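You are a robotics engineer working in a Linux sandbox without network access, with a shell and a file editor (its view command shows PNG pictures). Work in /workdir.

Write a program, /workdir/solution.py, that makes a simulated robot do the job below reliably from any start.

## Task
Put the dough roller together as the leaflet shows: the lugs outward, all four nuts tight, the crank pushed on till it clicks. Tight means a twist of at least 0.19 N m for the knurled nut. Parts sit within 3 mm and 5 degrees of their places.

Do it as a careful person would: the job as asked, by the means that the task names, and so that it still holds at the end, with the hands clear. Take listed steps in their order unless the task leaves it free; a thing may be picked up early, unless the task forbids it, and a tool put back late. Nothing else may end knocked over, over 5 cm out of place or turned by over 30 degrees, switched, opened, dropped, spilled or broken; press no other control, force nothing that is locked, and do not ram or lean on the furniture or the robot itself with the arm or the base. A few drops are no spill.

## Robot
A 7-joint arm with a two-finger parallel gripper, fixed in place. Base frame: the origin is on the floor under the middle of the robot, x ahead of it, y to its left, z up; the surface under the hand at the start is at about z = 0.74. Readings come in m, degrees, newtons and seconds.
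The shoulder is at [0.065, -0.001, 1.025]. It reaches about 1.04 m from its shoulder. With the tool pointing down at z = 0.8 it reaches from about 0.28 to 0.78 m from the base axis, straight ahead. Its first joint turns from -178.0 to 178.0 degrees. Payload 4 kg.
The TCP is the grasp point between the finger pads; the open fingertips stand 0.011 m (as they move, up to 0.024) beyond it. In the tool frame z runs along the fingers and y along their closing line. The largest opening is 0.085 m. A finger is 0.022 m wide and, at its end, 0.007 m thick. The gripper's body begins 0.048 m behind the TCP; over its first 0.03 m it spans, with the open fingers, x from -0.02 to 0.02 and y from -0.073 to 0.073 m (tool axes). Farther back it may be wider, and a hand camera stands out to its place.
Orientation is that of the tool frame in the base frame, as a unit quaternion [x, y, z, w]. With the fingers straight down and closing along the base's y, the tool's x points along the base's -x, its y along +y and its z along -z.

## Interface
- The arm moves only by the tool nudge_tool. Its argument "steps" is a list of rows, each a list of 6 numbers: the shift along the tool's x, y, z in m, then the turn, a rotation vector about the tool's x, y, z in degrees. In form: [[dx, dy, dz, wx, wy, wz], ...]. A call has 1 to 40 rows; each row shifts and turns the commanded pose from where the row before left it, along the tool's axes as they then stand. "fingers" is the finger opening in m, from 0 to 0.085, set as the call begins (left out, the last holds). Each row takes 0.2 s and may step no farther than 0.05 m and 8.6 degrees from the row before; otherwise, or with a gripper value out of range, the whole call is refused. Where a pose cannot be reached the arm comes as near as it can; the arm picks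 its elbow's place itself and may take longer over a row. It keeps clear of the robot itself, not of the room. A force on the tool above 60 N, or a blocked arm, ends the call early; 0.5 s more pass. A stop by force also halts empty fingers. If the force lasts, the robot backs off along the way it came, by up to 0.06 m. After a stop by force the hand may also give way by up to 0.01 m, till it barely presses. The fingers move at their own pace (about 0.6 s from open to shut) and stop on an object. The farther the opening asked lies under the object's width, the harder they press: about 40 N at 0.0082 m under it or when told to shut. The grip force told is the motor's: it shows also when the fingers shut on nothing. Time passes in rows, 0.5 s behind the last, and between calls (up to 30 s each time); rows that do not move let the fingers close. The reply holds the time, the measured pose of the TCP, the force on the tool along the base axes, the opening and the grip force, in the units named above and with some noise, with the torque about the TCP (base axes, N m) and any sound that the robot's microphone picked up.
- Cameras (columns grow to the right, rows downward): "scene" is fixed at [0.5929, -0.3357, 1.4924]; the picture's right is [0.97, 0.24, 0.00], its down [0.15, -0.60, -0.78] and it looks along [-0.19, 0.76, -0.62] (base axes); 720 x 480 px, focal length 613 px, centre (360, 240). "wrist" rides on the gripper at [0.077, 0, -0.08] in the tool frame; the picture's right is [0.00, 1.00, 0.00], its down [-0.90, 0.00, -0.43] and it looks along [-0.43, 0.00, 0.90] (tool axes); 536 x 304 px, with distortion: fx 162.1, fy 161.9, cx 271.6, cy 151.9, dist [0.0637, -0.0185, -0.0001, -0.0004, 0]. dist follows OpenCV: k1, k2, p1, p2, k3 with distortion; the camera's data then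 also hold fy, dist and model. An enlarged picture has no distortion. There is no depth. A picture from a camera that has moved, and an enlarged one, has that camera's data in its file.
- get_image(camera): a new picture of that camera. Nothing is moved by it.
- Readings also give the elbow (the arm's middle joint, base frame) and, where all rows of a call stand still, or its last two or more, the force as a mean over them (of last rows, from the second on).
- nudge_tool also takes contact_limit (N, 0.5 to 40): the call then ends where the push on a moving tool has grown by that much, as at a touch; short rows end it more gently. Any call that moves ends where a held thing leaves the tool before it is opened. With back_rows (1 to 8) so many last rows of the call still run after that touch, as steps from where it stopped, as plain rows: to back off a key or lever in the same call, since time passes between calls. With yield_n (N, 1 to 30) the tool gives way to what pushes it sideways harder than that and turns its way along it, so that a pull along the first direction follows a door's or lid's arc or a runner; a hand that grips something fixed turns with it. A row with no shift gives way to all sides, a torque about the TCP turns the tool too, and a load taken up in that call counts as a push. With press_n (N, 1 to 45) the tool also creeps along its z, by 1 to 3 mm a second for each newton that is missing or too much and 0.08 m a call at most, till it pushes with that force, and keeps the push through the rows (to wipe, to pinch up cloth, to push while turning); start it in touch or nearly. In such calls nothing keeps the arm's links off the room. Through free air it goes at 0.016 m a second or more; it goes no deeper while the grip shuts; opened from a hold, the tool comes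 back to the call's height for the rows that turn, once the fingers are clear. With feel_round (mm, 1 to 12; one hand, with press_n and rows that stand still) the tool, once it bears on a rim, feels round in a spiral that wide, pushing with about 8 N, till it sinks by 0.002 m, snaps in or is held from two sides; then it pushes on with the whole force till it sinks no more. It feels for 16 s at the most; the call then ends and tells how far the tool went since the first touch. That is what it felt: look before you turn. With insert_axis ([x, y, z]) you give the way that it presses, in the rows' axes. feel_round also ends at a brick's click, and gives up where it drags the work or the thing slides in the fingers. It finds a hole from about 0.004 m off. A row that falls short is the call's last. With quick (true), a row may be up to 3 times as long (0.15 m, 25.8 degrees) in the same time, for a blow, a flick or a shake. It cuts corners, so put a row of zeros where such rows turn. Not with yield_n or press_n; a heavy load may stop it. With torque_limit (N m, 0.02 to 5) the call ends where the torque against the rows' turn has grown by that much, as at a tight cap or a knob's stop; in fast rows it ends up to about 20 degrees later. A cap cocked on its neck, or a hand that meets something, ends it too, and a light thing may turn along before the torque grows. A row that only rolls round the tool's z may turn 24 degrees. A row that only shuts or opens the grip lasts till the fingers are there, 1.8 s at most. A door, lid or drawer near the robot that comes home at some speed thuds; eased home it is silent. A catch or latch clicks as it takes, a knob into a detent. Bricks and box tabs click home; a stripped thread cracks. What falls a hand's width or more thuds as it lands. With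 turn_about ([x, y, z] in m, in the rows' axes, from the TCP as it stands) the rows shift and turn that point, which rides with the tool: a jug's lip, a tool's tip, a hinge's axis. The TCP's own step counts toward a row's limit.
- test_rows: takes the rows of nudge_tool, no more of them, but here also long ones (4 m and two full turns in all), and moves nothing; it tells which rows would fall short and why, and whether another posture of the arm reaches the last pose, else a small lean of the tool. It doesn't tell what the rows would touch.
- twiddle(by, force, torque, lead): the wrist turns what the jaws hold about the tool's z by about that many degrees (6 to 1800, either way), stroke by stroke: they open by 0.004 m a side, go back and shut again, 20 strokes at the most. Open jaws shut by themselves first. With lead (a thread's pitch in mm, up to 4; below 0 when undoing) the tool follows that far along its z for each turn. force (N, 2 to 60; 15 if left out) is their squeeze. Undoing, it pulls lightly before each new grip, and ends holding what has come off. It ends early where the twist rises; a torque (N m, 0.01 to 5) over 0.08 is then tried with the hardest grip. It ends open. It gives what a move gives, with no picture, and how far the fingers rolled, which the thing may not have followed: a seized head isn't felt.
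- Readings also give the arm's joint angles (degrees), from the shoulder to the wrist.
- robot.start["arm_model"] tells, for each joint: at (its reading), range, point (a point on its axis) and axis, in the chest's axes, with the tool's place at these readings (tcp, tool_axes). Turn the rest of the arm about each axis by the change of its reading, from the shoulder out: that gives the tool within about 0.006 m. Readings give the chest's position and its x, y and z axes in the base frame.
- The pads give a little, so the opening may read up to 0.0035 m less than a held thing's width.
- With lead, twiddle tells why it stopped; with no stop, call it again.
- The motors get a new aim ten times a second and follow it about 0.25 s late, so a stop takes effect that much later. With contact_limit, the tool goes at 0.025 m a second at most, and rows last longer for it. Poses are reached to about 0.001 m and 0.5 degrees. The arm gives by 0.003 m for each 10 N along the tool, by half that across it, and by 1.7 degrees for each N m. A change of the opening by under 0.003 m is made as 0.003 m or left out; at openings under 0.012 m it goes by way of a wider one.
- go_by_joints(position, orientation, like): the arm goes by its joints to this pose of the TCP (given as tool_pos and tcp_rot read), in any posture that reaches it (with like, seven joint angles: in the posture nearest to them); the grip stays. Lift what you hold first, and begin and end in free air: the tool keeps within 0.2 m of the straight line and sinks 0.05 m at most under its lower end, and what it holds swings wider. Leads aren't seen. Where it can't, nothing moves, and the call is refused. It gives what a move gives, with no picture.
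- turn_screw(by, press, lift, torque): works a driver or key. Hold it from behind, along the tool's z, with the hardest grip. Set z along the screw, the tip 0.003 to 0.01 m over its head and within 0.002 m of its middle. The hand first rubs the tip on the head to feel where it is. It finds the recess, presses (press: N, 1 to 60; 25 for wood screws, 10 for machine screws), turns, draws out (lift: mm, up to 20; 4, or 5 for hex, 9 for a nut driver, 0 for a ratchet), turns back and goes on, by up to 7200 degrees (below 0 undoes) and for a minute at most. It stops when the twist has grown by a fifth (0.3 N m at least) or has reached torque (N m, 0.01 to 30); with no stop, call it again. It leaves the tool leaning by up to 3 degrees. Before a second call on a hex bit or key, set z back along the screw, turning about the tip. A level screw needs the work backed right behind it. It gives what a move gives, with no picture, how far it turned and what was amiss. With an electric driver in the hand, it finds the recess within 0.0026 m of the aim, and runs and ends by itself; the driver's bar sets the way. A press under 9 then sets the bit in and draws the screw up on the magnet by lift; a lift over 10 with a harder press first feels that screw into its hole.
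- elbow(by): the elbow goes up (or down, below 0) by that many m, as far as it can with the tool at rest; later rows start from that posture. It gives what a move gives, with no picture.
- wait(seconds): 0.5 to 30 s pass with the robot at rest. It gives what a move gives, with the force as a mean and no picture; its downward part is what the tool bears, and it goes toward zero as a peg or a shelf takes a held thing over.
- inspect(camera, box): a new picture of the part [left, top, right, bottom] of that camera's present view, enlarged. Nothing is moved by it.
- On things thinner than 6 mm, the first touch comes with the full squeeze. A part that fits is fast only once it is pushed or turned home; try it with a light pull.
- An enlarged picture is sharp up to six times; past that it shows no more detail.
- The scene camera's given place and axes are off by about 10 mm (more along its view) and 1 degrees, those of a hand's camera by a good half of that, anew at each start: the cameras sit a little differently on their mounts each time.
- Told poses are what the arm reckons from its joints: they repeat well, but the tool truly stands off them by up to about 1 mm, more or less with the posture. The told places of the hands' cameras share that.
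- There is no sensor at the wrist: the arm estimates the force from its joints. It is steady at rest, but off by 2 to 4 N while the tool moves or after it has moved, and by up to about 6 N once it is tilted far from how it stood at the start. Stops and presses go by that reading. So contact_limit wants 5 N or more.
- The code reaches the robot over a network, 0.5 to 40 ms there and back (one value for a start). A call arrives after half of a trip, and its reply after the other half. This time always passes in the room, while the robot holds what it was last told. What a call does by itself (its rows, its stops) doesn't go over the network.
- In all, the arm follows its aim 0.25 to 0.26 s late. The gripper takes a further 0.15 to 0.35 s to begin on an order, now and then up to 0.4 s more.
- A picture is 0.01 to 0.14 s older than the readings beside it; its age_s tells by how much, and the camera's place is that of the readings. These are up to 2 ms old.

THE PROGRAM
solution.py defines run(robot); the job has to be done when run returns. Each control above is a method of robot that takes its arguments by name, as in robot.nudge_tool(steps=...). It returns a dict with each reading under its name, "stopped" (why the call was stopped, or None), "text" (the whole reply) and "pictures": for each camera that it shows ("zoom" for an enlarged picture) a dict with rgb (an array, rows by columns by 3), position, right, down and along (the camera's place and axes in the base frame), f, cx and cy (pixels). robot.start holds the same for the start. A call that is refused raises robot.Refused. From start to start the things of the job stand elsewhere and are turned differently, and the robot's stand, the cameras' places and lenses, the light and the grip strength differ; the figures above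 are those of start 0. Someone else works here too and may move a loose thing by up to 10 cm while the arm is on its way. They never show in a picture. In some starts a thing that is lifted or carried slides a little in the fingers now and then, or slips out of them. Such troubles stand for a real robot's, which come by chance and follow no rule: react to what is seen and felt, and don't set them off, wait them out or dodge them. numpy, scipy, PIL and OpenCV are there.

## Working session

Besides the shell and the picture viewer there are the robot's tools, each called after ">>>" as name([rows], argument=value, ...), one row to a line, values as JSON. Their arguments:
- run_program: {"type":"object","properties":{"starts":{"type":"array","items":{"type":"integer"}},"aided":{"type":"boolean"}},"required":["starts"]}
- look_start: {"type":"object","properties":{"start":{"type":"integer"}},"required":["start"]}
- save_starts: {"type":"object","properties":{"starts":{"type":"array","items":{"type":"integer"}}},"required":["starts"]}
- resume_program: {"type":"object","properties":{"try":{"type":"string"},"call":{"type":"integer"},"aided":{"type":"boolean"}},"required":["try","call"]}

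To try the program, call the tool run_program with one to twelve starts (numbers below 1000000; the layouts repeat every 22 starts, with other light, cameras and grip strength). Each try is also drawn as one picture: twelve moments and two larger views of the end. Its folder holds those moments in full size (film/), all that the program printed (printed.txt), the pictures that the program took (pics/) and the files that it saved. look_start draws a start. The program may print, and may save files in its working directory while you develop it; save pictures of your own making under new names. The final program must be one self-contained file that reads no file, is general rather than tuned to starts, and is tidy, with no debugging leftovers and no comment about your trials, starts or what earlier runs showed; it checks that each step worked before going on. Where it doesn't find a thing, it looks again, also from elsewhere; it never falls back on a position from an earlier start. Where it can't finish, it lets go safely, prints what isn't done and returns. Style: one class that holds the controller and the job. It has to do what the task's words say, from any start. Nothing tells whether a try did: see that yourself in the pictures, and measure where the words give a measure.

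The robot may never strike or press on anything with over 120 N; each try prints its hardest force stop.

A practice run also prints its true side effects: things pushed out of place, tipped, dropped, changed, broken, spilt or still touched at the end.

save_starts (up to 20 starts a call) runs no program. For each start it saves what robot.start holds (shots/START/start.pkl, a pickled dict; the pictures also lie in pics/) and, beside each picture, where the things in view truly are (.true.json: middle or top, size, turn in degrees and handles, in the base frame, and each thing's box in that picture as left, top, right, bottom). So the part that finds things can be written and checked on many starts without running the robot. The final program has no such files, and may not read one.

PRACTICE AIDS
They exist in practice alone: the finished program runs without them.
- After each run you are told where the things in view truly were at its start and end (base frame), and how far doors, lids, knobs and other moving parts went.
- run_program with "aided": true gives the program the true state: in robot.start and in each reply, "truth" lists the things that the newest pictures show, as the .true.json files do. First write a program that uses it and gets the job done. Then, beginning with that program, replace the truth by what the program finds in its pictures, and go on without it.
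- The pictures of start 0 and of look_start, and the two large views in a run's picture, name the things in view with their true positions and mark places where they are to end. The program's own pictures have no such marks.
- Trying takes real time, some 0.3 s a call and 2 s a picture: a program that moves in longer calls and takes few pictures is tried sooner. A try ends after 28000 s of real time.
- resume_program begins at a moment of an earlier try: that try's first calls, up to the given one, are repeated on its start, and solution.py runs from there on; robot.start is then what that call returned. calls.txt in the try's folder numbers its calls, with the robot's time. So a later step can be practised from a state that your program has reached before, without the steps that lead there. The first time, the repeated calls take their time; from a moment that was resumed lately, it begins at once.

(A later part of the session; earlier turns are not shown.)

```bash
cd /workdir; sed -n 415,680p runs/010_start0/printed.txt | grep -v -E 'jaws are shut' | cut -c1-260 | head -150
```

```text
[325| 89]   miss [0.22, 0.53, 0.62] 0.35
[325| 89] settled [0.22, 0.53, 0.62] 0.35 lean 9>-90 j4 90 j7 1
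[326| 89]    . nudge_tool 9 {'contact_limit': 6.0} t 612.0 F [3.6, 0.7, 2.0] T [-0.16, 0.49, 0.17] op 0.0218 40.3 j [44.0, 28.0, -0.0, 94.0, 0.0, 48.0, 0.0] | stopped in row 9: the force on the tool changed by as much as was asked; the commanded pose now lies 
[326| 89] short -0.19 off [-0.05, 0.26, -0.19] F [2.0, 3.0, 2.0]
[326| 89] short -0.19 off [-0.05, 0.26, -0.19] F [2.0, 3.0, 2.0]
[327| 89]    . nudge_tool 1 {'fingers': 0.028} t 613.1 F [2.5, 0.8, 1.4] T [-0.18, 0.44, 0.11] op 0.0281 0.2 j [44.0, 28.0, -0.0, 94.0, 0.0, 48.0, 0.0] | 
[328| 89]    . nudge_tool 6 {} t 614.8 F [1.1, 1.1, -1.3] T [-0.11, 0.26, -0.27] op 0.0281 0.1 j [44.0, 24.0, -0.0, 90.0, 0.0, 56.0, 0.0] | 
[328| 89] == fitted bridge clock 614.8
[328| 89] choose nut seat w26 cost 0 at [-212.6, -116.5, -0.0] yaw 45.1 tilt 0.0 lean 0>-148 j4 89 j7 -5 1.0s
[329| 89]    . nudge_tool 7 {} t 617.8 F [-0.7, 0.7, -0.5] T [-0.17, -0.12, -0.25] op 0.0281 0.1 j [44.0, 20.0, -1.0, 78.0, 0.0, 72.0, 1.0] | 
[330| 89]    . go_by_joints 0 {} t 620.3 F [1.4, 1.1, 0.2] T [-0.09, 0.26, -0.13] op 0.0281 0.1 j [81.0, 31.0, 1.0, 61.0, -0.0, 89.0, -5.0] | 
[331| 89]    . nudge_tool 1 {'fingers': 0.085} t 621.6 F [1.6, 1.4, 0.1] T [-0.14, 0.29, -0.12] op 0.0851 0.1 j [81.0, 30.0, 1.0, 61.0, -0.0, 89.0, -5.0] | 
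[332| 90] scan changed False missing [] 5
[333| 90]    . nudge_tool 1 {'fingers': 0.038} t 623.0 F [1.7, 1.1, 0.2] T [-0.1, 0.3, -0.12] op 0.0381 0.1 j [81.0, 30.0, 1.0, 61.0, -0.0, 89.0, -5.0] | 
[334| 90]    . nudge_tool 17 {} t 626.9 F [1.2, 1.7, 0.0] T [-0.31, 0.16, -0.16] op 0.0381 0.1 j [81.0, 43.0, 1.0, 87.0, -0.0, 51.0, -5.0] | 
[335| 91] sight_lying True 0.66 [-212.9, -116.7, 0.3] yaw 43.0 tilt 0.0 err [-0.3, 0.6, -0.0] yaw -2.0 vs 146.0 tilt 0
[336| 91]    . nudge_tool 1 {} t 627.7 F [1.4, 1.3, 0.6] T [-0.26, 0.11, -0.25] op 0.0381 0.1 j [80.0, 42.0, 1.0, 87.0, -1.0, 50.0, -6.0] | 
[337| 91]    . nudge_tool 12 {'contact_limit': 8.0} t 630.6 F [2.6, 1.5, 0.8] T [-0.23, 0.48, 0.02] op 0.0377 0.1 j [81.0, 48.0, 1.0, 88.0, -1.0, 44.0, -7.0] | 
[338| 91]    . nudge_tool 1 {'fingers': 0.0} t 631.7 F [2.5, 1.3, 1.0] T [-0.22, 0.46, 0.02] op 0.0252 40.2 j [81.0, 48.0, 1.0, 88.0, -1.0, 44.0, -7.0] | 
[339| 91]    . nudge_tool 5 {} t 633.3 F [0.7, -0.6, -1.4] T [0.02, -0.01, -0.17] op 0.0252 39.5 j [80.0, 44.0, 1.0, 88.0, -0.0, 48.0, -6.0] | 
[340| 91]    . nudge_tool 16 {} t 637.0 F [1.3, 1.2, -1.2] T [-0.22, 0.24, -0.11] op 0.0252 39.3 j [80.0, 31.0, 0.0, 61.0, 0.0, 88.0, -5.0] | 
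[341| 92] sight_held share 0.57 154 x [-0.23, 0.13, 0.37] [-0.0, -0.14, 0.0] [-212.8, -117.2, 299.5] yaw 45.1 tilt 0.1 err [-0.4, -0.9, -0.8] yaw 0.1 vs 149.0 tilt 0
[342| 92]    . go_by_joints 0 {} t 639.0 F [2.2, -0.4, 0.4] T [-0.1, 0.33, -0.14] op 0.0252 39.5 j [63.0, 45.0, 1.0, 34.0, -1.0, 101.0, -3.0] | 
[343| 92]    . nudge_tool 8 {} t 641.1 F [1.9, 1.8, 1.0] T [-0.33, 0.31, 0.05] op 0.0252 39.8 j [63.0, 45.0, 0.0, 55.0, 0.0, 80.0, -3.0] | 
[344| 93] sight_held share 0.65 166 x [-0.18, -0.11, 0.26] [0.0, 0.02, 0.0] [-96.6, 28.0, 185.6] yaw 29.8 tilt 0.2 err [-0.6, -0.4, -0.7] yaw -15.2 vs 133.0 tilt 0
[344| 93] sight_frame share 0.84 43 x [0.09, -0.07, 0.02, 0.03, -0.13, -0.03]
[345| 93]    . nudge_tool 7 {} t 643.2 F [1.3, 1.5, -1.5] T [-0.32, 0.18, -0.01] op 0.0252 39.8 j [63.0, 46.0, 0.0, 54.0, 0.0, 80.0, -3.0] | 
[345| 93]   miss [-0.2, 0.57, 0.61] 0.33
[346| 93]    . nudge_tool 6 {} t 645.0 F [2.1, 1.6, 0.5] T [-0.33, 0.3, -0.06] op 0.0252 40.1 j [63.0, 45.0, -0.0, 56.0, 0.0, 79.0, -3.0] | 
[346| 93]   miss [0.51, -0.56, -0.39] 0.62
[347| 93]    . nudge_tool 7 {} t 647.0 F [1.5, 1.2, 0.5] T [-0.29, 0.17, -0.05] op 0.0252 39.3 j [63.0, 46.0, -0.0, 54.0, 0.0, 80.0, -3.0] | 
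[347| 93]   miss [-0.91, 0.29, 0.01] 0.39
[348| 93]    . nudge_tool 7 {} t 648.9 F [1.4, 1.2, 1.0] T [-0.32, 0.18, -0.05] op 0.0252 39.9 j [63.0, 46.0, -0.0, 55.0, 0.0, 80.0, -3.0] | 
[348| 93]   miss [0.51, 0.43, 0.01] 0.35
[348| 93] settled [0.51, 0.43, 0.01] 0.35 lean 0>107 j4 55 j7 -3
[349| 93]    . nudge_tool 2 {'contact_limit': 6.0} t 649.8 F [1.7, 0.7, 1.0] T [-0.09, 0.23, 0.08] op 0.0252 39.2 j [63.0, 45.0, -0.0, 56.0, 0.0, 78.0, -3.0] | 
[349| 93] short 10.11 off [0.16, -0.63, 10.11] F [0.7, 1.7, 1.0]
[349| 93] short 10.11 off [0.16, -0.63, 10.11] F [0.7, 1.7, 1.0]
[350| 93]    . twiddle 0 {'by': 1440.0, 'force': 15.0, 'torque': 0.3, 'lead': 1.0} t 711.9 F [2.4, 0.4, 0.2] T [-0.11, 0.32, -0.09] op 0.0381 0.1 j [74.0, 46.0, 26.0, 57.0, -18.0, 80.0, -163.0] | fingers rolled: 890.0 / strokes: 6
[351| 93]    . twiddle 0 {'by': 1440.0, 'force': 15.0, 'torque': 0.3, 'lead': 1.0} t 784.5 F [1.7, 0.8, -0.8] T [-0.28, 0.27, -0.06] op 0.0385 0.0 j [74.0, 47.0, 25.0, 57.0, -18.0, 80.0, -164.0] | fingers rolled: 900.0 / strokes: 6
[352| 93]    . twiddle 0 {'by': 1440.0, 'force': 15.0, 'torque': 0.3, 'lead': 1.0} t 846.9 F [1.9, 1.0, -0.2] T [-0.21, 0.32, 0.0] op 0.0385 0.1 j [71.0, 47.0, 20.0, 56.0, -14.0, 80.0, -143.0] | fingers rolled: 518.0 / strokes: 6 / stopped: the twist at the wr
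[353| 93]    . twiddle 0 {'by': 1440.0, 'force': 15.0, 'torque': 0.3, 'lead': 1.0} t 867.6 F [0.8, 0.9, 0.9] T [-0.11, 0.18, -0.16] op 0.0381 0.0 j [56.0, 48.0, -18.0, 55.0, 13.0, 80.0, 13.0] | fingers rolled: 2.0 / strokes: 2 / stopped: the twist at the wrist
[354| 93]    . twiddle 0 {'by': 1440.0, 'force': 15.0, 'torque': 0.3, 'lead': 1.0} t 879.1 F [0.9, 1.9, 0.5] T [-0.27, 0.15, -0.11] op 0.0381 0.0 j [56.0, 48.0, -17.0, 55.0, 12.0, 80.0, 9.0] | fingers rolled: 1.0 / strokes: 2 / stopped: the twist at the wrist 
[355| 93]    . twiddle 0 {'by': 1440.0, 'force': 15.0, 'torque': 0.3, 'lead': 1.0} t 890.5 F [2.5, 1.7, 0.6] T [-0.26, 0.32, -0.2] op 0.0381 0.1 j [56.0, 48.0, -16.0, 55.0, 12.0, 80.0, 6.0] | fingers rolled: 1.0 / strokes: 2 / stopped: the twist at the wrist r
[356| 93]    . twiddle 0 {'by': 1440.0, 'force': 15.0, 'torque': 0.3, 'lead': 1.0} t 902.2 F [0.3, -0.8, -1.4] T [0.14, 0.06, -0.16] op 0.0381 0.0 j [57.0, 48.0, -15.0, 55.0, 11.0, 80.0, 3.0] | fingers rolled: 1.0 / strokes: 2 / stopped: the twist at the wrist
[357| 93]    . twiddle 0 {'by': 1440.0, 'force': 15.0, 'torque': 0.3, 'lead': 1.0} t 913.6 F [2.7, 1.6, 0.8] T [-0.37, 0.41, -0.11] op 0.0385 0.0 j [57.0, 48.0, -15.0, 55.0, 11.0, 80.0, 2.0] | fingers rolled: 1.0 / strokes: 2 / stopped: the twist at the wrist 
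[358| 93]    . nudge_tool 1 {'fingers': 0.032} t 914.5 F [2.9, 1.7, 0.7] T [-0.38, 0.43, -0.11] op 0.0318 0.1 j [57.0, 48.0, -15.0, 55.0, 11.0, 80.0, 2.0] | 
[359| 93]    . nudge_tool 6 {} t 916.2 F [1.4, 1.7, -1.2] T [-0.36, 0.19, -0.07] op 0.0326 0.0 j [58.0, 46.0, -15.0, 47.0, 11.0, 89.0, 2.0] | 
[359| 93] == fitted nut clock 916.2
[359| 93] choose nut seat w26 cost 0 at [-142.9, -102.4, 0.0] yaw 44.8 tilt 0.0 lean 0>-148 j4 94 j7 2 0.6s
[360| 93]    . nudge_tool 5 {} t 918.5 F [1.6, 0.5, 0.3] T [-0.18, 0.17, -0.16] op 0.0326 0.0 j [60.0, 46.0, -12.0, 33.0, 9.0, 102.0, -6.0] | 
[361| 93]    . go_by_joints 0 {} t 920.7 F [1.6, 2.2, 0.8] T [-0.23, 0.24, -0.09] op 0.0326 0.2 j [72.0, 27.0, -2.0, 67.0, 1.0, 86.0, 1.0] | 
[362| 93]    . nudge_tool 1 {'fingers': 0.085} t 922.2 F [2.3, 1.7, 1.2] T [-0.16, 0.35, -0.1] op 0.0851 0.1 j [72.0, 27.0, -2.0, 67.0, 1.0, 86.0, 2.0] | 
[363| 94] scan changed False missing [] 4
[364| 94]    . nudge_tool 1 {'fingers': 0.038} t 923.6 F [2.4, 1.8, 1.3] T [-0.17, 0.38, -0.1] op 0.0389 0.1 j [72.0, 27.0, -2.0, 67.0, 1.0, 86.0, 2.0] | 
[365| 94]    . nudge_tool 17 {} t 927.6 F [1.2, 0.6, 0.1] T [-0.13, 0.26, 0.11] op 0.0389 0.0 j [72.0, 40.0, -2.0, 92.0, 2.0, 48.0, 1.0] | 
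[366| 95] sight_lying True 0.67 [-143.2, -102.3, 0.7] yaw 42.4 tilt 0.0 err [0.2, 0.5, 0.4] yaw -2.6 vs 118.0 tilt 0
[367| 95]    . nudge_tool 1 {} t 928.4 F [0.6, 1.5, 1.0] T [-0.29, 0.12, -0.07] op 0.0389 0.0 j [72.0, 40.0, -1.0, 92.0, 1.0, 48.0, -1.0] | 
[368| 95]    . nudge_tool 12 {'contact_limit': 8.0} t 931.3 F [1.4, 0.2, 0.8] T [-0.14, 0.29, -0.02] op 0.0389 0.1 j [72.0, 45.0, -1.0, 94.0, 1.0, 40.0, -2.0] | 
[369| 95]    . nudge_tool 1 {'fingers': 0.0} t 932.4 F [1.4, 0.2, 0.9] T [-0.11, 0.31, -0.02] op 0.0252 40.2 j [72.0, 45.0, -1.0, 94.0, 1.0, 40.0, -2.0] | 
[370| 95]    . nudge_tool 4 {} t 933.7 F [0.3, 0.7, -0.9] T [-0.23, 0.11, -0.25] op 0.0252 39.9 j [72.0, 42.0, -1.0, 92.0, 1.0, 46.0, -2.0] | 
[371| 95]    . nudge_tool 16 {} t 937.5 F [2.2, -1.1, 0.4] T [0.02, 0.27, -0.09] op 0.0252 40.0 j [71.0, 26.0, -2.0, 68.0, 1.0, 85.0, 2.0] | 
[372| 96] sight_held share 0.58 167 x [-0.81, 0.02, 1.25] [-0.0, -0.14, 0.0] [-141.6, -104.1, 297.4] yaw 44.9 tilt 0.1 err [0.2, -0.9, -0.9] yaw -0.1 vs 120.0 tilt 0
[373| 96]    . go_by_joints 0 {} t 938.8 F [1.0, 1.0, 0.2] T [-0.23, 0.12, -0.07] op 0.0252 40.1 j [65.0, 34.0, -1.0, 54.0, 0.0, 91.0, -5.0] | 
[374| 96]    . nudge_tool 8 {} t 941.0 F [0.4, 1.6, -0.6] T [-0.31, 0.09, -0.05] op 0.0252 39.7 j [64.0, 37.0, -1.0, 71.0, 1.0, 72.0, -6.0] | 
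[375| 97] sight_held share 0.69 167 x [-0.09, -0.0, 0.19] [-0.0, 0.06, 0.0] [-96.4, -29.4, 185.2] yaw 30.0 tilt 0.3 err [-0.1, -1.1, -1.1] yaw -15.0 vs 105.0 tilt 0
[375| 97] sight_frame share 0.8 43 x [-0.06, -0.51, 0.2, 0.01, -0.02, -0.03]
[376| 97]    . nudge_tool 7 {} t 943.0 F [0.5, 0.3, 0.6] T [-0.16, 0.05, 0.04] op 0.0252 40.1 j [64.0, 37.0, -1.0, 71.0, 1.0, 72.0, -5.0] | 
[376| 97]   miss [0.57, 0.28, 0.23] 0.22
[377| 97]    . nudge_tool 6 {} t 944.7 F [3.2, -0.2, -0.3] T [-0.07, 0.41, 0.05] op 0.0252 39.8 j [64.0, 37.0, -1.0, 71.0, 1.0, 72.0, -6.0] | 
[377| 97]   miss [-0.27, 0.0, -0.17] 0.37
[378| 97]    . nudge_tool 7 {} t 946.6 F [1.3, 0.5, -0.4] T [-0.12, 0.22, 0.05] op 0.0252 39.3 j [64.0, 37.0, -2.0, 71.0, 1.0, 72.0, -5.0] | 
[378| 97]   miss [0.01, 0.57, -0.47] 0.22
[379| 97]    . nudge_tool 7 {} t 948.5 F [2.3, 1.4, -0.2] T [-0.18, 0.34, 0.04] op 0.0252 39.6 j [64.0, 37.0, -2.0, 71.0, 1.0, 72.0, -6.0] | 
[379| 97]   miss [0.36, -0.35, -0.17] 0.22
[379| 97] settled [0.36, -0.35, -0.17] 0.22 lean 0>-75 j4 71 j7 -5
[380| 97]    . nudge_tool 2 {'contact_limit': 6.0} t 949.4 F [2.0, -0.4, 0.2] T [-0.01, 0.35, -0.03] op 0.0252 39.8 j [64.0, 37.0, -1.0, 72.0, 1.0, 71.0, -6.0] | 
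[380| 97] short 11.63 off [-0.2, -0.07, 11.63] F [1.7, 1.1, 0.2]
[380| 97] short 11.63 off [-0.2, -0.07, 11.63] F [1.7, 1.1, 0.2]
[381| 97]    . twiddle 0 {'by': 1440.0, 'force': 15.0, 'torque': 0.3, 'lead': 1.0} t 1010.7 F [0.8, 0.2, 1.5] T [-0.08, 0.2, -0.08] op 0.0 32.0 j [59.0, 37.0, -12.0, 72.0, 8.0, 71.0, -11.0] | fingers rolled: 720.0 / strokes: 5 / stopped: the grip shut on nothi
[389| 97]    . nudge_tool 1 {'fingers': 0.032} t 1026.1 F [0.5, 0.2, 1.4] T [-0.09, 0.16, -0.08] op 0.0318 0.1 j [59.0, 37.0, -12.0, 72.0, 8.0, 71.0, -11.0] | 
[390| 97]    . nudge_tool 6 {} t 1027.8 F [1.7, 2.5, 0.1] T [-0.43, 0.28, -0.25] op 0.0318 0.1 j [60.0, 35.0, -12.0, 65.0, 8.0, 80.0, -11.0] | 
[390| 97] == fitted nut clock 1027.8
[390| 97] choose nut seat w26 cost 0 at [-54.0, -157.4, -0.0] yaw 44.8 tilt 0.0 lean 0>-148 j4 112 j7 -6 0.5s
[391| 97]    . nudge_tool 4 {} t 1029.6 F [0.6, 2.1, -0.8] T [-0.36, 0.15, -0.19] op 0.0318 0.1 j [59.0, 35.0, -12.0, 54.0, 7.0, 91.0, -9.0] | 
[392| 97]    . go_by_joints 0 {} t 1031.7 F [3.2, 1.1, -0.2] T [-0.23, 0.64, 0.0] op 0.0318 0.1 j [64.0, 15.0, -2.0, 85.0, 1.0, 80.0, -6.0] | 
[393| 97]    . nudge_tool 1 {'fingers': 0.085} t 1033.2 F [3.2, 1.9, -0.5] T [-0.35, 0.61, 0.01] op 0.0851 0.1 j [64.0, 15.0, -2.0, 85.0, 1.0, 80.0, -6.0] | 
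[394| 98] scan changed False missing [] 3
[395| 98]    . nudge_tool 1 {'fingers': 0.038} t 1034.4 F [3.2, 1.9, -0.6] T [-0.34, 0.6, 0.01] op 0.0385 0.0 j [64.0, 15.0, -2.0, 85.0, 1.0, 80.0, -6.0] | 
[396| 98]    . nudge_tool 17 {} t 1038.3 F [0.8, 1.4, 0.2] T [-0.3, 0.08, 0.09] op 0.0385 0.1 j [64.0, 32.0, -2.0, 110.0, 1.0, 38.0, -7.0] | 
[397| 99] sight_lying True 0.64 [-53.8, -157.5, 0.3] yaw 48.5 tilt 0.0 err [0.4, 0.2, -0.0] yaw 3.5 vs 83.0 tilt 0
[398| 99]    . nudge_tool 1 {} t 1039.1 F [1.5, 1.9, -0.8] T [-0.35, 0.23, -0.02] op 0.0385 0.0 j [64.0, 32.0, -2.0, 110.0, 2.0, 38.0, -4.0] | 
[399| 99]    . nudge_tool 11 {'contact_limit': 8.0} t 1041.8 F [0.3, -1.4, 0.4] T [0.15, 0.04, -0.07] op 0.0385 0.0 j [64.0, 39.0, -2.0, 112.0, 3.0, 29.0, -4.0] | 
[400| 99]    . nudge_tool 1 {'fingers': 0.0} t 1043.3 F [0.5, -1.5, 0.5] T [0.17, 0.07, -0.06] op 0.0255 39.9 j [64.0, 39.0, -2.0, 112.0, 3.0, 29.0, -4.0] | 
[401| 99]    . nudge_tool 4 {} t 1044.6 F [0.2, 0.5, -1.9] T [-0.32, -0.01, -0.12] op 0.0255 39.8 j [63.0, 34.0, -3.0, 111.0, 3.0, 35.0, -4.0] | 
[402| 99]    . nudge_tool 17 {} t 1048.6 F [2.7, 0.2, 0.0] T [-0.03, 0.39, -0.24] op 0.0255 39.6 j [63.0, 15.0, -4.0, 85.0, 1.0, 80.0, -7.0] | 
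[403|100] sight_held share 0.5 167 x [-0.27, -0.02, 0.57] [-0.0, -0.33, 0.0] [-54.5, -159.2, 298.5] yaw 45.3 tilt 0.5 err [-0.2, -0.5, -0.8] yaw 0.2 vs 79.0 tilt 1
[404|100]    . go_by_joints 0 {} t 1050.5 F [1.2, 2.3, 0.6] T [-0.48, 0.13, -0.11] op 0.0255 40.0 j [44.0, 29.0, 0.0, 64.0, -0.0, 87.0, 1.0] | 
[405|100]    . nudge_tool 7 {} t 1052.4 F [1.7, 2.6, 0.6] T [-0.56, 0.24, -0.03] op 0.0255 39.6 j [44.0, 32.0, -1.0, 79.0, 0.0, 68.0, 0.0] | 
[406|101] sight_held share 0.7 166 x [-0.15, 0.03, 0.3] [-0.0, 0.17, 0.0] [96.5, -28.4, 184.5] yaw 30.0 tilt 0.1 err [-1.0, -0.9, -1.0] yaw -15.0 vs 64.0 tilt 0
[406|101] sight_frame share 0.87 27 x [-0.0, -0.46, 0.2, 0.01, -0.03, -0.08]
[407|101]    . nudge_tool 7 {} t 1054.4 F [0.8, 0.0, 0.4] T [-0.13, 0.12, -0.1] op 0.0255 39.5 j [44.0, 32.0, -1.0, 79.0, 0.0, 68.0, 0.0] | 
[407|101]   miss [-0.2, -0.18, 0.52] 0.07
[408|101]    . nudge_tool 6 {} t 1056.1 F [2.0, 2.2, 1.8] T [-0.34, 0.36, 0.0] op 0.0255 40.0 j [44.0, 32.0, -1.0, 79.0, 0.0, 68.0, 0.0] | 
[408|101]   miss [0.08, 0.1, 0.02] 0.07
[408|101] settled [0.08, 0.1, 0.02] 0.07 lean 0>-90 j4 79 j7 1
[409|101]    . nudge_tool 2 {'contact_limit': 6.0} t 1057.0 F [1.7, 0.8, 0.8] T [-0.12, 0.33, -0.02] op 0.0255 39.3 j [44.0, 33.0, -1.0, 80.0, 0.0, 67.0, 0.0] | 
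[409|101] short 10.72 off [0.02, -0.39, 10.72] F [0.6, 1.8, 0.8]
[409|101] short 10.72 off [0.02, -0.39, 10.72] F [0.6, 1.8, 0.8]
[410|101]    . twiddle 0 {'by': 1440.0, 'force': 15.0, 'torque': 0.3, 'lead': 1.0} t 1121.3 F [1.6, -0.6, 0.5] T [-0.03, 0.27, -0.1] op 0.0389 0.0 j [74.0, 40.0, 53.0, 81.0, -31.0, 74.0, -175.0] | fingers rolled: 920.0 / strokes: 6
[411|101]    . twiddle 0 {'by': 1440.0, 'force': 15.0, 'torque': 0.3, 'lead': 1.0} t 1152.4 F [1.0, -0.5, 0.7] T [0.04, 0.15, -0.08] op 0.0 31.8 j [52.0, 32.0, 11.0, 80.0, -6.0, 68.0, -39.0] | fingers rolled: 21.0 / strokes: 1 / stopped: the grip shut on nothi
[418|101]    . nudge_tool 1 {'fingers': 0.032} t 1165.8 F [1.0, -0.1, 0.6] T [-0.04, 0.19, -0.07] op 0.0318 0.0 j [52.0, 32.0, 11.0, 80.0, -6.0, 68.0, -39.0] | 
[419|101]    . nudge_tool 6 {} t 1167.5 F [1.5, 1.6, -0.1] T [-0.46, 0.35, -0.13] op 0.0318 0.1 j [52.0, 30.0, 12.0, 74.0, -5.0, 76.0, -39.0] | 
[419|101] == fitted nut clock 1167.5
[419|101] choose nut seat w26 cost 3 at [38.6, -131.9, -0.1] yaw 44.8 tilt 0.0 lean 0>-148 j4 112 j7 7 0.5s
[420|101]    . nudge_tool 11 {} t 1170.7 F [3.0, 0.5, 0.4] T [-0.17, 0.43, -0.15] op 0.0318 0.0 j [45.0, 29.0, 1.0, 64.0, -0.0, 87.0, 1.0] | 
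[421|101]    . go_by_joints 0 {} t 1172.3 F [2.6, 2.3, 0.3] T [-0.25, 0.47, -0.14] op 0.0318 0.1 j [51.0, 15.0, -2.0, 84.0, 1.0, 81.0, 7.0] | 
[422|101]    . nudge_tool 1 {'fingers': 0.085} t 1174.0 F [2.9, 1.6, 0.5] T [-0.17, 0.49, -0.11] op 0.0851 0.2 j [51.0, 15.0, -2.0, 84.0, 1.0, 81.0, 7.0] | 
[423|102] scan changed False missing [] 2
[424|102]    . nudge_tool 1 {'fingers': 0.038} t 1175.4 F [2.8, 1.8, 0.7] T [-0.2, 0.47, -0.11] op 0.0389 0.0 j [51.0, 15.0, -2.0, 84.0, 1.0, 81.0, 7.0] | 
[425|102]    . nudge_tool 17 {} t 1179.3 F [1.8, -0.2, 0.2] T [-0.07, 0.15, -0.12] op 0.0389 0.2 j [51.0, 32.0, -1.0, 110.0, 0.0, 38.0, 7.0] | 
[426|103] sight_lying True 0.65 [38.7, -131.7, 0.2] yaw 48.2 tilt 0.0 err [0.0, 0.0, -0.2] yaw 3.2 vs 157.0 tilt 0
[427|103]    . nudge_tool 1 {} t 1180.1 F [1.4, 1.1, 0.3] T [-0.23, 0.16, -0.2] op 0.0389 0.0 j [51.0, 32.0, -2.0, 110.0, 2.0, 38.0, 9.0] | 
[428|103]    . nudge_tool 11 {'contact_limit': 8.0} t 1182.8 F [1.7, 1.3, 1.2] T [-0.2, 0.39, 0.11] op 0.0389 0.0 j [51.0, 39.0, -1.0, 112.0, 2.0, 30.0, 9.0] | 
[429|103]    . nudge_tool 1 {'fingers': 0.0} t 1183.9 F [1.3, 1.3, 1.4] T [-0.19, 0.31, 0.09] op 0.0259 39.6 j [51.0, 39.0, -1.0, 112.0, 2.0, 30.0, 9.0] | 
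[430|103]    . nudge_tool 4 {} t 1185.3 F [2.0, 0.1, -1.6] T [0.05, 0.4, -0.15] op 0.0259 39.7 j [51.0, 34.0, -2.0, 110.0, 2.0, 36.0, 9.0] | 
[431|103]    . nudge_tool 17 {} t 1189.2 F [2.7, 0.1, -1.5] T [0.0, 0.36, -0.12] op 0.0259 39.8 j [50.0, 15.0, -3.0, 84.0, 1.0, 81.0, 6.0] | 
[432|104] sight_held share 0.6 166 x [-0.04, -0.03, -0.19] [0.0, 1.34, 0.0] [37.1, -131.8, 299.5] yaw 44.7 tilt 1.1 err [-0.1, -0.1, 0.1] yaw -0.3 vs 154.0 tilt 0
[433|104]    . go_by_joints 0 {} t 1191.8 F [0.2, 0.9, -0.7] T [-0.3, 0.09, -0.01] op 0.0259 40.0 j [45.0, 40.0, 2.0, 44.0, -1.0, 97.0, 1.0] | 
[434|104]    . nudge_tool 8 {} t 1193.9 F [1.9, 0.9, -1.0] T [-0.21, 0.39, 0.0] op 0.0259 39.8 j [45.0, 41.0, 1.0, 63.0, -0.0, 77.0, 1.0] | 
[435|105] sight_held share 0.71 166 x [-0.12, 0.01, 0.3] [0.0, -1.23, 0.0] [96.6, 28.5, 185.3] yaw 30.1 tilt 1.0 err [-0.5, -0.6, -0.2] yaw -14.9 vs 139.0 tilt 1
[435|105] sight_frame share 0.0 0 x [-0.37, 0.56, -0.34, -0.05, -0.08, 0.1]
[436|105]    . nudge_tool 7 {} t 1195.9 F [1.7, 1.4, -0.4] T [-0.18, 0.36, 0.14] op 0.0259 39.7 j [45.0, 41.0, 1.0, 64.0, -1.0, 76.0, 1.0] | 
[436|105]   miss [0.62, -0.21, 0.04] 0.4
[437|105]    . nudge_tool 6 {} t 1197.6 F [1.5, -0.2, -0.6] T [-0.02, 0.22, 0.03] op 0.0259 40.1 j [45.0, 40.0, 1.0, 64.0, -0.0, 75.0, 1.0] | 
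[437|105]   miss [-0.23, 0.22, 0.54] 0.33
[438|105]    . nudge_tool 6 {} t 1199.3 F [1.7, 0.8, 1.7] T [-0.14, 0.18, 0.1] op 0.0259 39.6 j [45.0, 41.0, 1.0, 64.0, -0.0, 76.0, 1.0] | 
[438|105]   miss [-0.08, -0.49, -0.36] 0.23
[439|105]    . nudge_tool 7 {} t 1201.2 F [1.7, 0.8, -1.4] T [-0.19, 0.25, -0.03] op 0.0259 39.6 j [45.0, 40.0, 1.0, 64.0, -0.0, 75.0, 1.0] | 
[439|105]   miss [0.13, -0.28, 0.14] 0.27
[439|105] settled [0.13, -0.28, 0.14] 0.27 lean 0>-103 j4 64 j7 0
[440|105]    . nudge_tool 2 {'contact_limit': 6.0} t 1202.1 F [1.9, 1.5, -0.9] T [-0.28, 0.3, 0.07] op 0.0259 39.3 j [45.0, 41.0, 0.0, 65.0, -0.0, 75.0, 1.0] | 
[440|105] short 11.04 off [0.56, -0.13, 11.04] F [0.3, 2.4, -0.9]
[440|105] short 11.04 off [0.56, -0.13, 11.04] F [0.3, 2.4, -0.9]
[441|105]    . twiddle 0 {'by': 1440.0, 'force': 15.0, 'torque': 0.3, 'lead': 1.0} t 1264.4 F [2.4, 1.0, 0.5] T [-0.21, 0.35, -0.08] op 0.0385 0.0 j [60.0, 43.0, 32.0, 67.0, -22.0, 76.0, -166.0] | fingers rolled: 900.0 / strokes: 6
[442|105]    . twiddle 0 {'by': 1440.0, 'force': 15.0, 'torque': 0.3, 'lead': 1.0} t 1336.8 F [2.5, 1.3, -0.6] T [-0.28, 0.38, -0.03] op 0.0385 0.0 j [59.0, 43.0, 31.0, 66.0, -21.0, 77.0, -166.0] | fingers rolled: 900.0 / strokes: 6
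[443|105]    . twiddle 0 {'by': 1440.0, 'force': 15.0, 'torque': 0.3, 'lead': 1.0} t 1392.2 F [2.4, 1.1, -0.7] T [-0.2, 0.37, -0.09] op 0.0381 0.0 j [58.0, 42.0, 28.0, 66.0, -19.0, 76.0, -156.0] | fingers rolled: 520.0 / strokes: 5 / stopped: the twist at the 
[444|105]    . twiddle 0 {'by': 1440.0, 'force': 15.0, 'torque': 0.3, 'lead': 1.0} t 1413.4 F [1.8, 1.9, 1.5] T [-0.34, 0.3, -0.09] op 0.0381 0.0 j [38.0, 42.0, -12.0, 64.0, 9.0, 75.0, -0.0] | fingers rolled: 1.0 / strokes: 2 / stopped: the twist at the wrist 
[445|105]    . twiddle 0 {'by': 1440.0, 'force': 15.0, 'torque': 0.3, 'lead': 1.0} t 1425.5 F [-0.2, -0.2, -0.2] T [0.01, 0.03, -0.02] op 0.0381 0.1 j [39.0, 42.0, -12.0, 64.0, 8.0, 75.0, -3.0] | fingers rolled: 1.0 / strokes: 2 / stopped: the twist at the wri
[446|105]    . twiddle 0 {'by': 1440.0, 'force': 15.0, 'torque': 0.3, 'lead': 1.0} t 1437.0 F [1.7, 1.8, 0.2] T [-0.21, 0.32, -0.04] op 0.0381 0.2 j [39.0, 42.0, -11.0, 64.0, 7.0, 75.0, -8.0] | fingers rolled: 2.0 / strokes: 2 / stopped: the twist at the wrist
```

View /workdir/runs/010_start0/film.png

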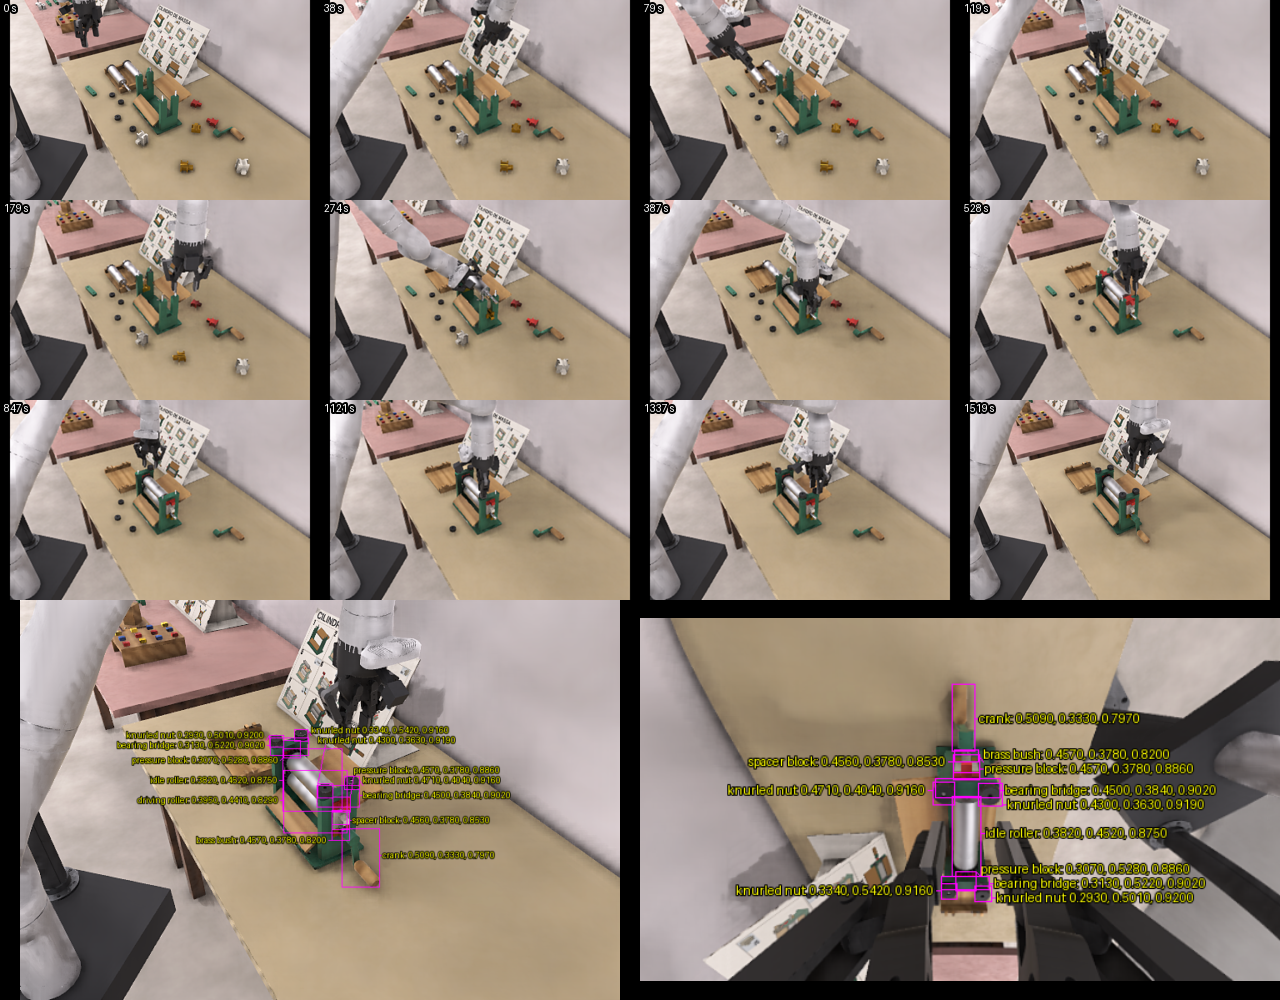

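```bash
cd /workdir; ls runs/010_start0 | grep -v '^o[0-9]'; sed -n 580,680p runs/010_start0/printed.txt | cut -c1-330; sed -n 345,360p runs/010_start0/calls.txt | cut -c1-200
```

```text
calls.txt
film
film.png
pics
printed.txt
solution.py
states.pkl
[449|105]    . nudge_tool 1 {'fingers': 0.032} t 1461.3 F [3.6, 0.7, 0.6] T [-0.19, 0.6, -0.08] op 0.0318 0.0 j [40.0, 42.0, -9.0, 65.0, 6.0, 74.0, -13.0] | 
[450|105]    . nudge_tool 6 {} t 1463.1 F [2.0, 0.3, 0.1] T [-0.02, 0.28, -0.22] op 0.0318 0.2 j [40.0, 41.0, -9.0, 56.0, 6.0, 85.0, -12.0] | 
[450|105] == fitted nut clock 1463.1
[450|105] choose crank seat w24 cost 19 at [219.1, 145.3, 12.2] yaw -0.4 tilt 0.0 lean 5>-1 j4 29 j7 -77 1.1s
[451|105]    . nudge_tool 5 {} t 1465.7 F [1.9, 1.8, -1.7] T [-0.26, 0.3, -0.05] op 0.0318 0.0 j [40.0, 41.0, -11.0, 43.0, 7.0, 98.0, -3.0] | 
[452|105]    . go_by_joints 0 {} t 1470.2 F [1.1, 2.6, -0.7] T [-0.45, 0.26, -0.12] op 0.0318 0.0 j [32.0, 52.0, 2.0, 22.0, -7.0, 108.0, -78.0] | 
[453|105]    . nudge_tool 1 {'fingers': 0.085} t 1471.7 F [1.4, 2.7, -0.5] T [-0.46, 0.3, -0.12] op 0.0851 0.1 j [32.0, 52.0, 2.0, 22.0, -7.0, 108.0, -78.0] | 
[455|107] identify ('nut',) [178.0, 440.0, 15.0] [0.1] -> None 0.1s
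[456|108] identify ('nut',) [-27.0, 441.0, 15.0] [0.1] -> None 0.1s
[456|108] scan changed False missing [] 1
[457|108]    . nudge_tool 1 {'fingers': 0.036} t 1473.3 F [1.1, 2.7, -0.5] T [-0.46, 0.26, -0.12] op 0.0366 0.0 j [32.0, 52.0, 2.0, 22.0, -7.0, 108.0, -78.0] | 
[458|108]    . nudge_tool 18 {} t 1477.4 F [2.0, 0.1, 0.7] T [0.06, 0.33, -0.09] op 0.0366 0.0 j [32.0, 72.0, 3.0, 23.0, -8.0, 87.0, -76.0] | 
[459|109] sight_lying True 0.77 [219.6, 145.0, 12.9] yaw -0.2 tilt 0.0 err [0.6, 0.0, 0.4] yaw -45.2 vs 45.0 tilt 90
[460|109]    . nudge_tool 1 {} t 1478.6 F [1.0, 0.7, -0.2] T [-0.09, 0.24, -0.12] op 0.0366 0.0 j [32.0, 70.0, 3.0, 25.0, -8.0, 85.0, -76.0] | 
[461|109]    . nudge_tool 11 {'contact_limit': 8.0} t 1481.3 F [1.8, 1.7, -0.7] T [-0.19, 0.36, 0.01] op 0.0366 0.0 j [33.0, 73.0, 3.0, 29.0, -8.0, 79.0, -76.0] | 
[462|109]    . nudge_tool 1 {'fingers': 0.0} t 1482.4 F [1.3, 2.3, -0.6] T [-0.28, 0.27, 0.0] op 0.0241 39.9 j [33.0, 73.0, 3.0, 29.0, -8.0, 79.0, -76.0] | 
[463|109]    . nudge_tool 4 {} t 1483.8 F [2.0, -0.7, -2.5] T [0.11, 0.4, -0.21] op 0.0241 39.8 j [33.0, 72.0, 3.0, 25.0, -8.0, 84.0, -76.0] | 
[464|109]    . nudge_tool 16 {} t 1487.5 F [2.8, 0.7, -0.3] T [-0.07, 0.55, -0.02] op 0.0241 40.0 j [32.0, 51.0, 3.0, 23.0, -8.0, 107.0, -78.0] | 
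[465|110] sight_held share 0.76 334 x [0.25, -0.08, 0.05] [-0.0, -0.41, 0.0] [201.6, 66.0, 311.5] yaw -0.1 tilt 1.0 err [0.1, 0.0, 0.3] yaw -45.1 vs 44.0 tilt 91
[466|110]    . go_by_joints 0 {} t 1489.8 F [2.5, 0.0, -1.2] T [0.08, 0.54, -0.04] op 0.0241 40.3 j [36.0, 35.0, 0.0, 54.0, -4.0, 92.0, -81.0] | 
[467|110]    . nudge_tool 16 {} t 1493.5 F [2.9, 0.1, -0.5] T [-0.09, 0.57, 0.05] op 0.0241 40.1 j [36.0, 44.0, 0.0, 80.0, -5.0, 57.0, -78.0] | 
[468|111] sight_held share 0.74 336 x [-0.08, -0.04, 0.0] [-0.0, -0.18, 0.01] [151.6, 0.1, 89.0] yaw -0.2 tilt 0.3 err [0.1, -0.2, 0.3] yaw -45.2 vs 44.0 tilt 90
[468|111] sight_frame share 0.74 47 x [-0.6, -0.02, -0.16, -0.05, 0.02, -0.05]
[469|111]    . nudge_tool 6 {} t 1495.4 F [2.6, -0.1, -0.6] T [-0.05, 0.41, -0.03] op 0.0241 39.6 j [36.0, 44.0, 0.0, 80.0, -5.0, 57.0, -78.0] | 
[469|111]   miss [-0.65, 0.04, 0.74] 0.61
[470|111]    . nudge_tool 7 {} t 1497.3 F [1.1, 0.8, 0.2] T [-0.04, 0.2, -0.06] op 0.0241 39.8 j [36.0, 44.0, 0.0, 79.0, -5.0, 58.0, -79.0] | 
[470|111]   miss [0.77, 0.04, 0.04] 0.3
[471|111]    . nudge_tool 6 {} t 1499.0 F [1.4, 0.0, -0.9] T [0.01, 0.22, -0.05] op 0.0241 40.1 j [36.0, 44.0, 0.0, 79.0, -5.0, 58.0, -79.0] | 
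[471|111]   miss [0.13, 0.4, 0.44] 0.3
[472|111]    . nudge_tool 6 {} t 1500.7 F [3.4, 0.2, -0.4] T [-0.02, 0.55, -0.09] op 0.0241 39.7 j [36.0, 44.0, 0.0, 80.0, -5.0, 57.0, -78.0] | 
[472|111]   miss [-0.22, -0.95, -0.26] 0.4
[472|111] settled [-0.22, -0.95, -0.26] 0.4 lean 4>-0 j4 80 j7 -79
[473|111]    . nudge_tool 4 {'contact_limit': 6.0} t 1502.0 F [3.2, 0.4, -1.1] T [-0.12, 0.67, 0.0] op 0.0241 40.0 j [38.0, 44.0, 0.0, 80.0, -5.0, 57.0, -80.0] | 
[473|111] short 6.62 off [6.62, 1.03, 0.33] F [2.0, 2.5, -1.1]
[473|111] short 6.62 off [6.62, 1.03, 0.33] F [2.0, 2.5, -1.1]
[474|111]    . nudge_tool 1 {} t 1502.7 F [3.3, 1.4, 0.0] T [-0.2, 0.6, -0.02] op 0.0241 39.5 j [38.0, 44.0, 0.0, 80.0, -5.0, 57.0, -80.0] | 
[475|111]    . nudge_tool 1 {} t 1503.5 F [3.1, 1.2, 0.0] T [-0.14, 0.6, -0.03] op 0.0241 39.9 j [38.0, 44.0, 0.0, 80.0, -5.0, 57.0, -80.0] | 
[476|111]    . nudge_tool 1 {} t 1504.2 F [3.5, 0.7, 0.8] T [-0.21, 0.63, -0.03] op 0.0241 39.5 j [38.0, 44.0, 0.0, 80.0, -5.0, 57.0, -80.0] | 
[477|111]    . nudge_tool 1 {} t 1504.9 F [3.3, 1.0, 0.6] T [-0.12, 0.59, -0.08] op 0.0241 39.4 j [38.0, 44.0, 0.0, 80.0, -5.0, 57.0, -80.0] | 
[478|111]    . nudge_tool 1 {} t 1505.6 F [3.0, 0.0, 0.8] T [-0.14, 0.53, -0.07] op 0.0241 39.6 j [38.0, 44.0, 0.0, 80.0, -5.0, 57.0, -80.0] | 
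[479|111]    . nudge_tool 1 {} t 1506.3 F [4.1, -0.7, 0.7] T [-0.06, 0.53, -0.04] op 0.0241 39.9 j [38.0, 44.0, 0.0, 80.0, -5.0, 57.0, -80.0] | 
[480|111]    . nudge_tool 1 {} t 1507.0 F [4.9, 0.2, 0.9] T [-0.25, 0.53, -0.06] op 0.0241 40.0 j [38.0, 44.0, 0.0, 80.0, -5.0, 57.0, -80.0] | heard: snap
[481|111]    . nudge_tool 1 {} t 1507.7 F [4.6, -1.1, 1.4] T [-0.22, 0.58, 0.01] op 0.0241 40.1 j [39.0, 44.0, 0.0, 80.0, -5.0, 57.0, -80.0] | 
[482|111]    . nudge_tool 1 {} t 1508.5 F [6.0, -1.9, 1.4] T [-0.2, 0.55, 0.01] op 0.0241 39.0 j [39.0, 44.0, 0.0, 80.0, -5.0, 57.0, -81.0] | 
[483|111]    . nudge_tool 1 {} t 1509.2 F [5.9, -2.9, 1.4] T [-0.23, 0.53, 0.02] op 0.0241 40.0 j [39.0, 44.0, 1.0, 80.0, -5.0, 57.0, -81.0] | 
[484|111]    . nudge_tool 1 {} t 1509.9 F [7.5, -2.3, 1.1] T [-0.24, 0.52, 0.01] op 0.0241 39.9 j [39.0, 43.0, 1.0, 80.0, -5.0, 57.0, -81.0] | 
[485|111]    . nudge_tool 1 {} t 1510.6 F [7.7, -3.6, 1.3] T [-0.22, 0.53, 0.02] op 0.0241 39.7 j [39.0, 43.0, 1.0, 80.0, -5.0, 57.0, -81.0] | 
[486|111]    . nudge_tool 1 {} t 1511.3 F [9.2, -4.3, 1.2] T [-0.23, 0.51, 0.02] op 0.0241 40.0 j [39.0, 43.0, 1.0, 80.0, -5.0, 57.0, -81.0] | 
[487|111]    . nudge_tool 1 {} t 1512.0 F [9.0, -5.4, 1.1] T [-0.25, 0.47, 0.03] op 0.0241 39.8 j [39.0, 43.0, 1.0, 80.0, -5.0, 57.0, -81.0] | 
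[488|111]    . nudge_tool 1 {'fingers': 0.03} t 1513.6 F [2.8, 1.0, 1.2] T [-0.16, 0.45, -0.09] op 0.0296 0.1 j [39.0, 43.0, 1.0, 80.0, -5.0, 57.0, -81.0] | 
[489|111]    . nudge_tool 6 {} t 1515.3 F [1.4, 0.5, 0.5] T [-0.16, 0.28, -0.19] op 0.0296 0.1 j [39.0, 40.0, 1.0, 76.0, -5.0, 65.0, -81.0] | 
[489|111] == fitted crank clock 1515.3
[490|111]    . nudge_tool 1 {} t 1516.0 F [1.4, 1.8, -0.5] T [-0.34, 0.37, -0.08] op 0.0296 0.0 j [38.0, 40.0, 1.0, 76.0, -5.0, 64.0, -81.0] | 
[491|111]    . nudge_tool 11 {} t 1518.7 F [1.2, 0.8, 0.1] T [-0.08, 0.15, -0.19] op 0.0296 0.0 j [38.0, 34.0, 2.0, 54.0, -5.0, 92.0, -82.0] | 
[491|111] END wall 1077 cpu 50
345 645.0 s nudge_tool
346 647.0 s nudge_tool
347 648.9 s nudge_tool
348 649.8 s nudge_tool
349 711.9 s twiddle
350 784.5 s twiddle
351 846.9 s twiddle
352 867.6 s twiddle
353 879.1 s twiddle
354 890.5 s twiddle
355 902.2 s twiddle
356 913.6 s twiddle
357 914.5 s nudge_tool
358 916.2 s nudge_tool
359 918.5 s nudge_tool
360 920.7 s go_by_joints
```

```bash
cd /workdir; python3 - <<'E'
import json
t=json.load(open('shots/0/pics/000_scene.true.json'))
print(type(t), t.keys() if isinstance(t,dict) else len(t))
for x in (t if isinstance(t,list) else t.get('things',t)):
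    print(x)
E
cat dev/lib.py | head -40; cat dev/show.py
```

```text
<class 'dict'> dict_keys(['time_s', 'things'])
{'name': 'brass bush', 'centre': [0.563, 0.406, 0.75], 'size': [0.044, 0.036, 0.02], 'yaw': 95.0, 'tilt': 0, 'foot_top_z': [0.74, 0.76], 'box': [435, 295, 458, 320]}
{'name': 'brass bush', 'centre': [0.557, 0.205, 0.75], 'size': [0.044, 0.036, 0.02], 'yaw': 8.0, 'tilt': 0, 'foot_top_z': [0.74, 0.76], 'box': [408, 384, 440, 414]}
{'name': 'spacer block', 'centre': [0.369, 0.274, 0.763], 'size': [0.044, 0.036, 0.046], 'yaw': -120.0, 'tilt': 0, 'foot_top_z': [0.74, 0.786], 'box': [301, 312, 332, 352]}
{'name': 'spacer block', 'centre': [0.744, 0.236, 0.763], 'size': [0.044, 0.036, 0.046], 'yaw': -78.0, 'tilt': 0, 'foot_top_z': [0.74, 0.786], 'box': [540, 380, 575, 419]}
{'name': 'pressure block', 'centre': [0.545, 0.551, 0.75], 'size': [0.044, 0.036, 0.02], 'yaw': -15.0, 'tilt': 0, 'foot_top_z': [0.74, 0.76], 'box': [433, 237, 461, 260]}
{'name': 'pressure block', 'centre': [0.622, 0.45, 0.75], 'size': [0.044, 0.036, 0.02], 'yaw': 163.0, 'tilt': 0, 'foot_top_z': [0.74, 0.76], 'box': [471, 282, 501, 308]}
{'name': 'driving roller', 'centre': [0.141, 0.631, 0.774], 'size': [0.046, 0.046, 0.258], 'yaw': -135.0, 'tilt': 90, 'foot_top_z': [0.747, 0.8], 'box': [231, 154, 290, 221]}
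{'name': 'idle roller', 'centre': [0.192, 0.708, 0.774], 'size': [0.046, 0.046, 0.22], 'yaw': -135.0, 'tilt': 90, 'foot_top_z': [0.748, 0.8], 'box': [269, 143, 322, 198]}
{'name': 'bearing bridge', 'centre': [0.035, 0.529, 0.746], 'size': [0.022, 0.084, 0.012], 'yaw': -127.0, 'tilt': 0, 'foot_top_z': [0.74, 0.752], 'box': [180, 205, 209, 232]}
{'name': 'bearing bridge', 'centre': [0.26, 0.752, 0.746], 'size': [0.022, 0.084, 0.012], 'yaw': -173.0, 'tilt': 0, 'foot_top_z': [0.74, 0.752], 'box': [325, 162, 340, 187]}
{'name': 'knurled nut', 'centre': [0.232, 0.379, 0.748], 'size': [0.026, 0.026, 0.016], 'yaw': 83.0, 'tilt': 0, 'foot_top_z': [0.74, 0.756], 'box': [251, 275, 267, 290]}
{'name': 'knurled nut', 'centre': [0.149, 0.52, 0.748], 'size': [0.026, 0.026, 0.016], 'yaw': 146.0, 'tilt': 0, 'foot_top_z': [0.74, 0.756], 'box': [238, 221, 252, 234]}
{'name': 'knurled nut', 'centre': [0.316, 0.332, 0.748], 'size': [0.026, 0.026, 0.016], 'yaw': 157.0, 'tilt': 0, 'foot_top_z': [0.74, 0.756], 'box': [287, 302, 303, 317]}
{'name': 'knurled nut', 'centre': [0.208, 0.481, 0.748], 'size': [0.026, 0.026, 0.016], 'yaw': 118.0, 'tilt': 0, 'foot_top_z': [0.74, 0.756], 'box': [259, 238, 274, 252]}
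{'name': 'crank', 'centre': [0.693, 0.392, 0.752], 'size': [0.09, 0.024, 0.087], 'yaw': 45.0, 'tilt': 90, 'foot_top_z': [0.74, 0.764], 'box': [487, 304, 563, 338]}
{'name': 'roller cradle', 'centre': [0.159, 0.675, 0.758], 'size': [0.208, 0.15, 0.037], 'yaw': -45.0, 'tilt': 0, 'foot_top_z': [0.74, 0.777], 'box': [226, 149, 328, 225]}
import glob,json,os,sys
import numpy as np, cv2
from PIL import Image
NS={}
def load_src(names=None):
    src=''.join(open(f).read() for f in sorted(glob.glob('/workdir/src/*.py')) if names is None or os.path.basename(f)[0] in names)
    open('/tmp/_sol.py','w').write(src)
    exec(compile(src,'/tmp/_sol.py','exec'),NS)
    return NS
def pic(run,n,kind=None):
    d=glob.glob(f'/workdir/runs/{run}*')[0] if not run.startswith('/') else run
    f=[g for g in glob.glob(f'{d}/pics/*.png') if int(os.path.basename(g).split('_')[0])==n and (kind is None or kind in g)][0]
    j=json.load(open(f[:-4]+'.json'))
    j={k:(np.array(v) if isinstance(v,list) else v) for k,v in j.items()}
    j['rgb']=np.array(Image.open(f).convert('RGB')); j['name']=os.path.basename(f)
    return j
def tile(ims,out,cols=3):
    h=max(i.shape[0] for i in ims); w=max(i.shape[1] for i in ims)
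    rows=(len(ims)+cols-1)//cols
    M=np.zeros((h*rows,w*cols,3),np.uint8)
    for k,i in enumerate(ims): M[(k//cols)*h:(k//cols)*h+i.shape[0],(k%cols)*w:(k%cols)*w+i.shape[1]]=i
    Image.fromarray(M).save(out)
def overlay(view,items,z=1,crop=None,label=None):
    im=cv2.resize(view.rgb,None,fx=z,fy=z,interpolation=cv2.INTER_CUBIC) if z!=1 else view.rgb.copy()
    for k,(sh,pose) in enumerate(items):
        e=NS['visible_edges'](sh,pose,view,1500)
        for p,o in zip(e.pixels,e.outline):
            q=(p+0.5)*z-0.5
            cv2.circle(im,(int(round(q[0]*16)),int(round(q[1]*16))),10,(255,0,255) if o else (0,255,255),-1,cv2.LINE_AA,4)
    if label: cv2.putText(im,label,(3,12),cv2.FONT_HERSHEY_SIMPLEX,0.4,(255,255,0),1)
    return im
def dimfit(build,dims,free,views,place,spread,x0,reaches,verbose=True):
    """joint fit of pose numbers and dimensions; build(dims)->shape"""
    from scipy.spatial import cKDTree
    g=NS; x=np.array(x0,float); dims=dict(dims); spread=np.array(spread,float)
    for reach in reaches:
        sh=build(dims); D=[]
        key=lambda s:np.c_[s.points*1000,np.abs(s.tangents)*0.3,(s.left+s.right)*0.3]
        for k in free:
            s2=build({**dims,k:dims[k]+0.003})
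import sys,glob; sys.path.insert(0,'/workdir/dev')
from lib import *
# show.py RUN cols item... ; item = oNNN (overlay) or pNNN (program picture number as printed)
d=glob.glob(f'/workdir/runs/{sys.argv[1]}*')[0]; ims=[]
P=sorted(glob.glob(d+'/pics/*.png'),key=lambda f:int(os.path.basename(f).split('_')[0]))
P=[f for f in P if not os.path.basename(f).startswith('000_')]
for it in sys.argv[3:]:
    z=1
    if '*' in it: it,z=it.split('*'); z=float(z)
    fs=sorted(glob.glob(f'{d}/o{int(it[1:]):03d}_*.jpg')) if it[0]=='o' else [P[int(it[1:])-1]] if it[0]=='p' else sorted(glob.glob(d+'/film/*'))[int(it[1:]):][:1]
    for f in fs:
        im=np.array(Image.open(f).convert('RGB'))
        if z!=1: im=cv2.resize(im,None,fx=z,fy=z,interpolation=cv2.INTER_CUBIC if z>1 else cv2.INTER_AREA)
        cv2.putText(im,os.path.basename(f)[:-4],(3,12),0,.4,(255,255,0),1); ims.append(im)
tile(ims,'/workdir/dev/m.png',int(sys.argv[2]))
```

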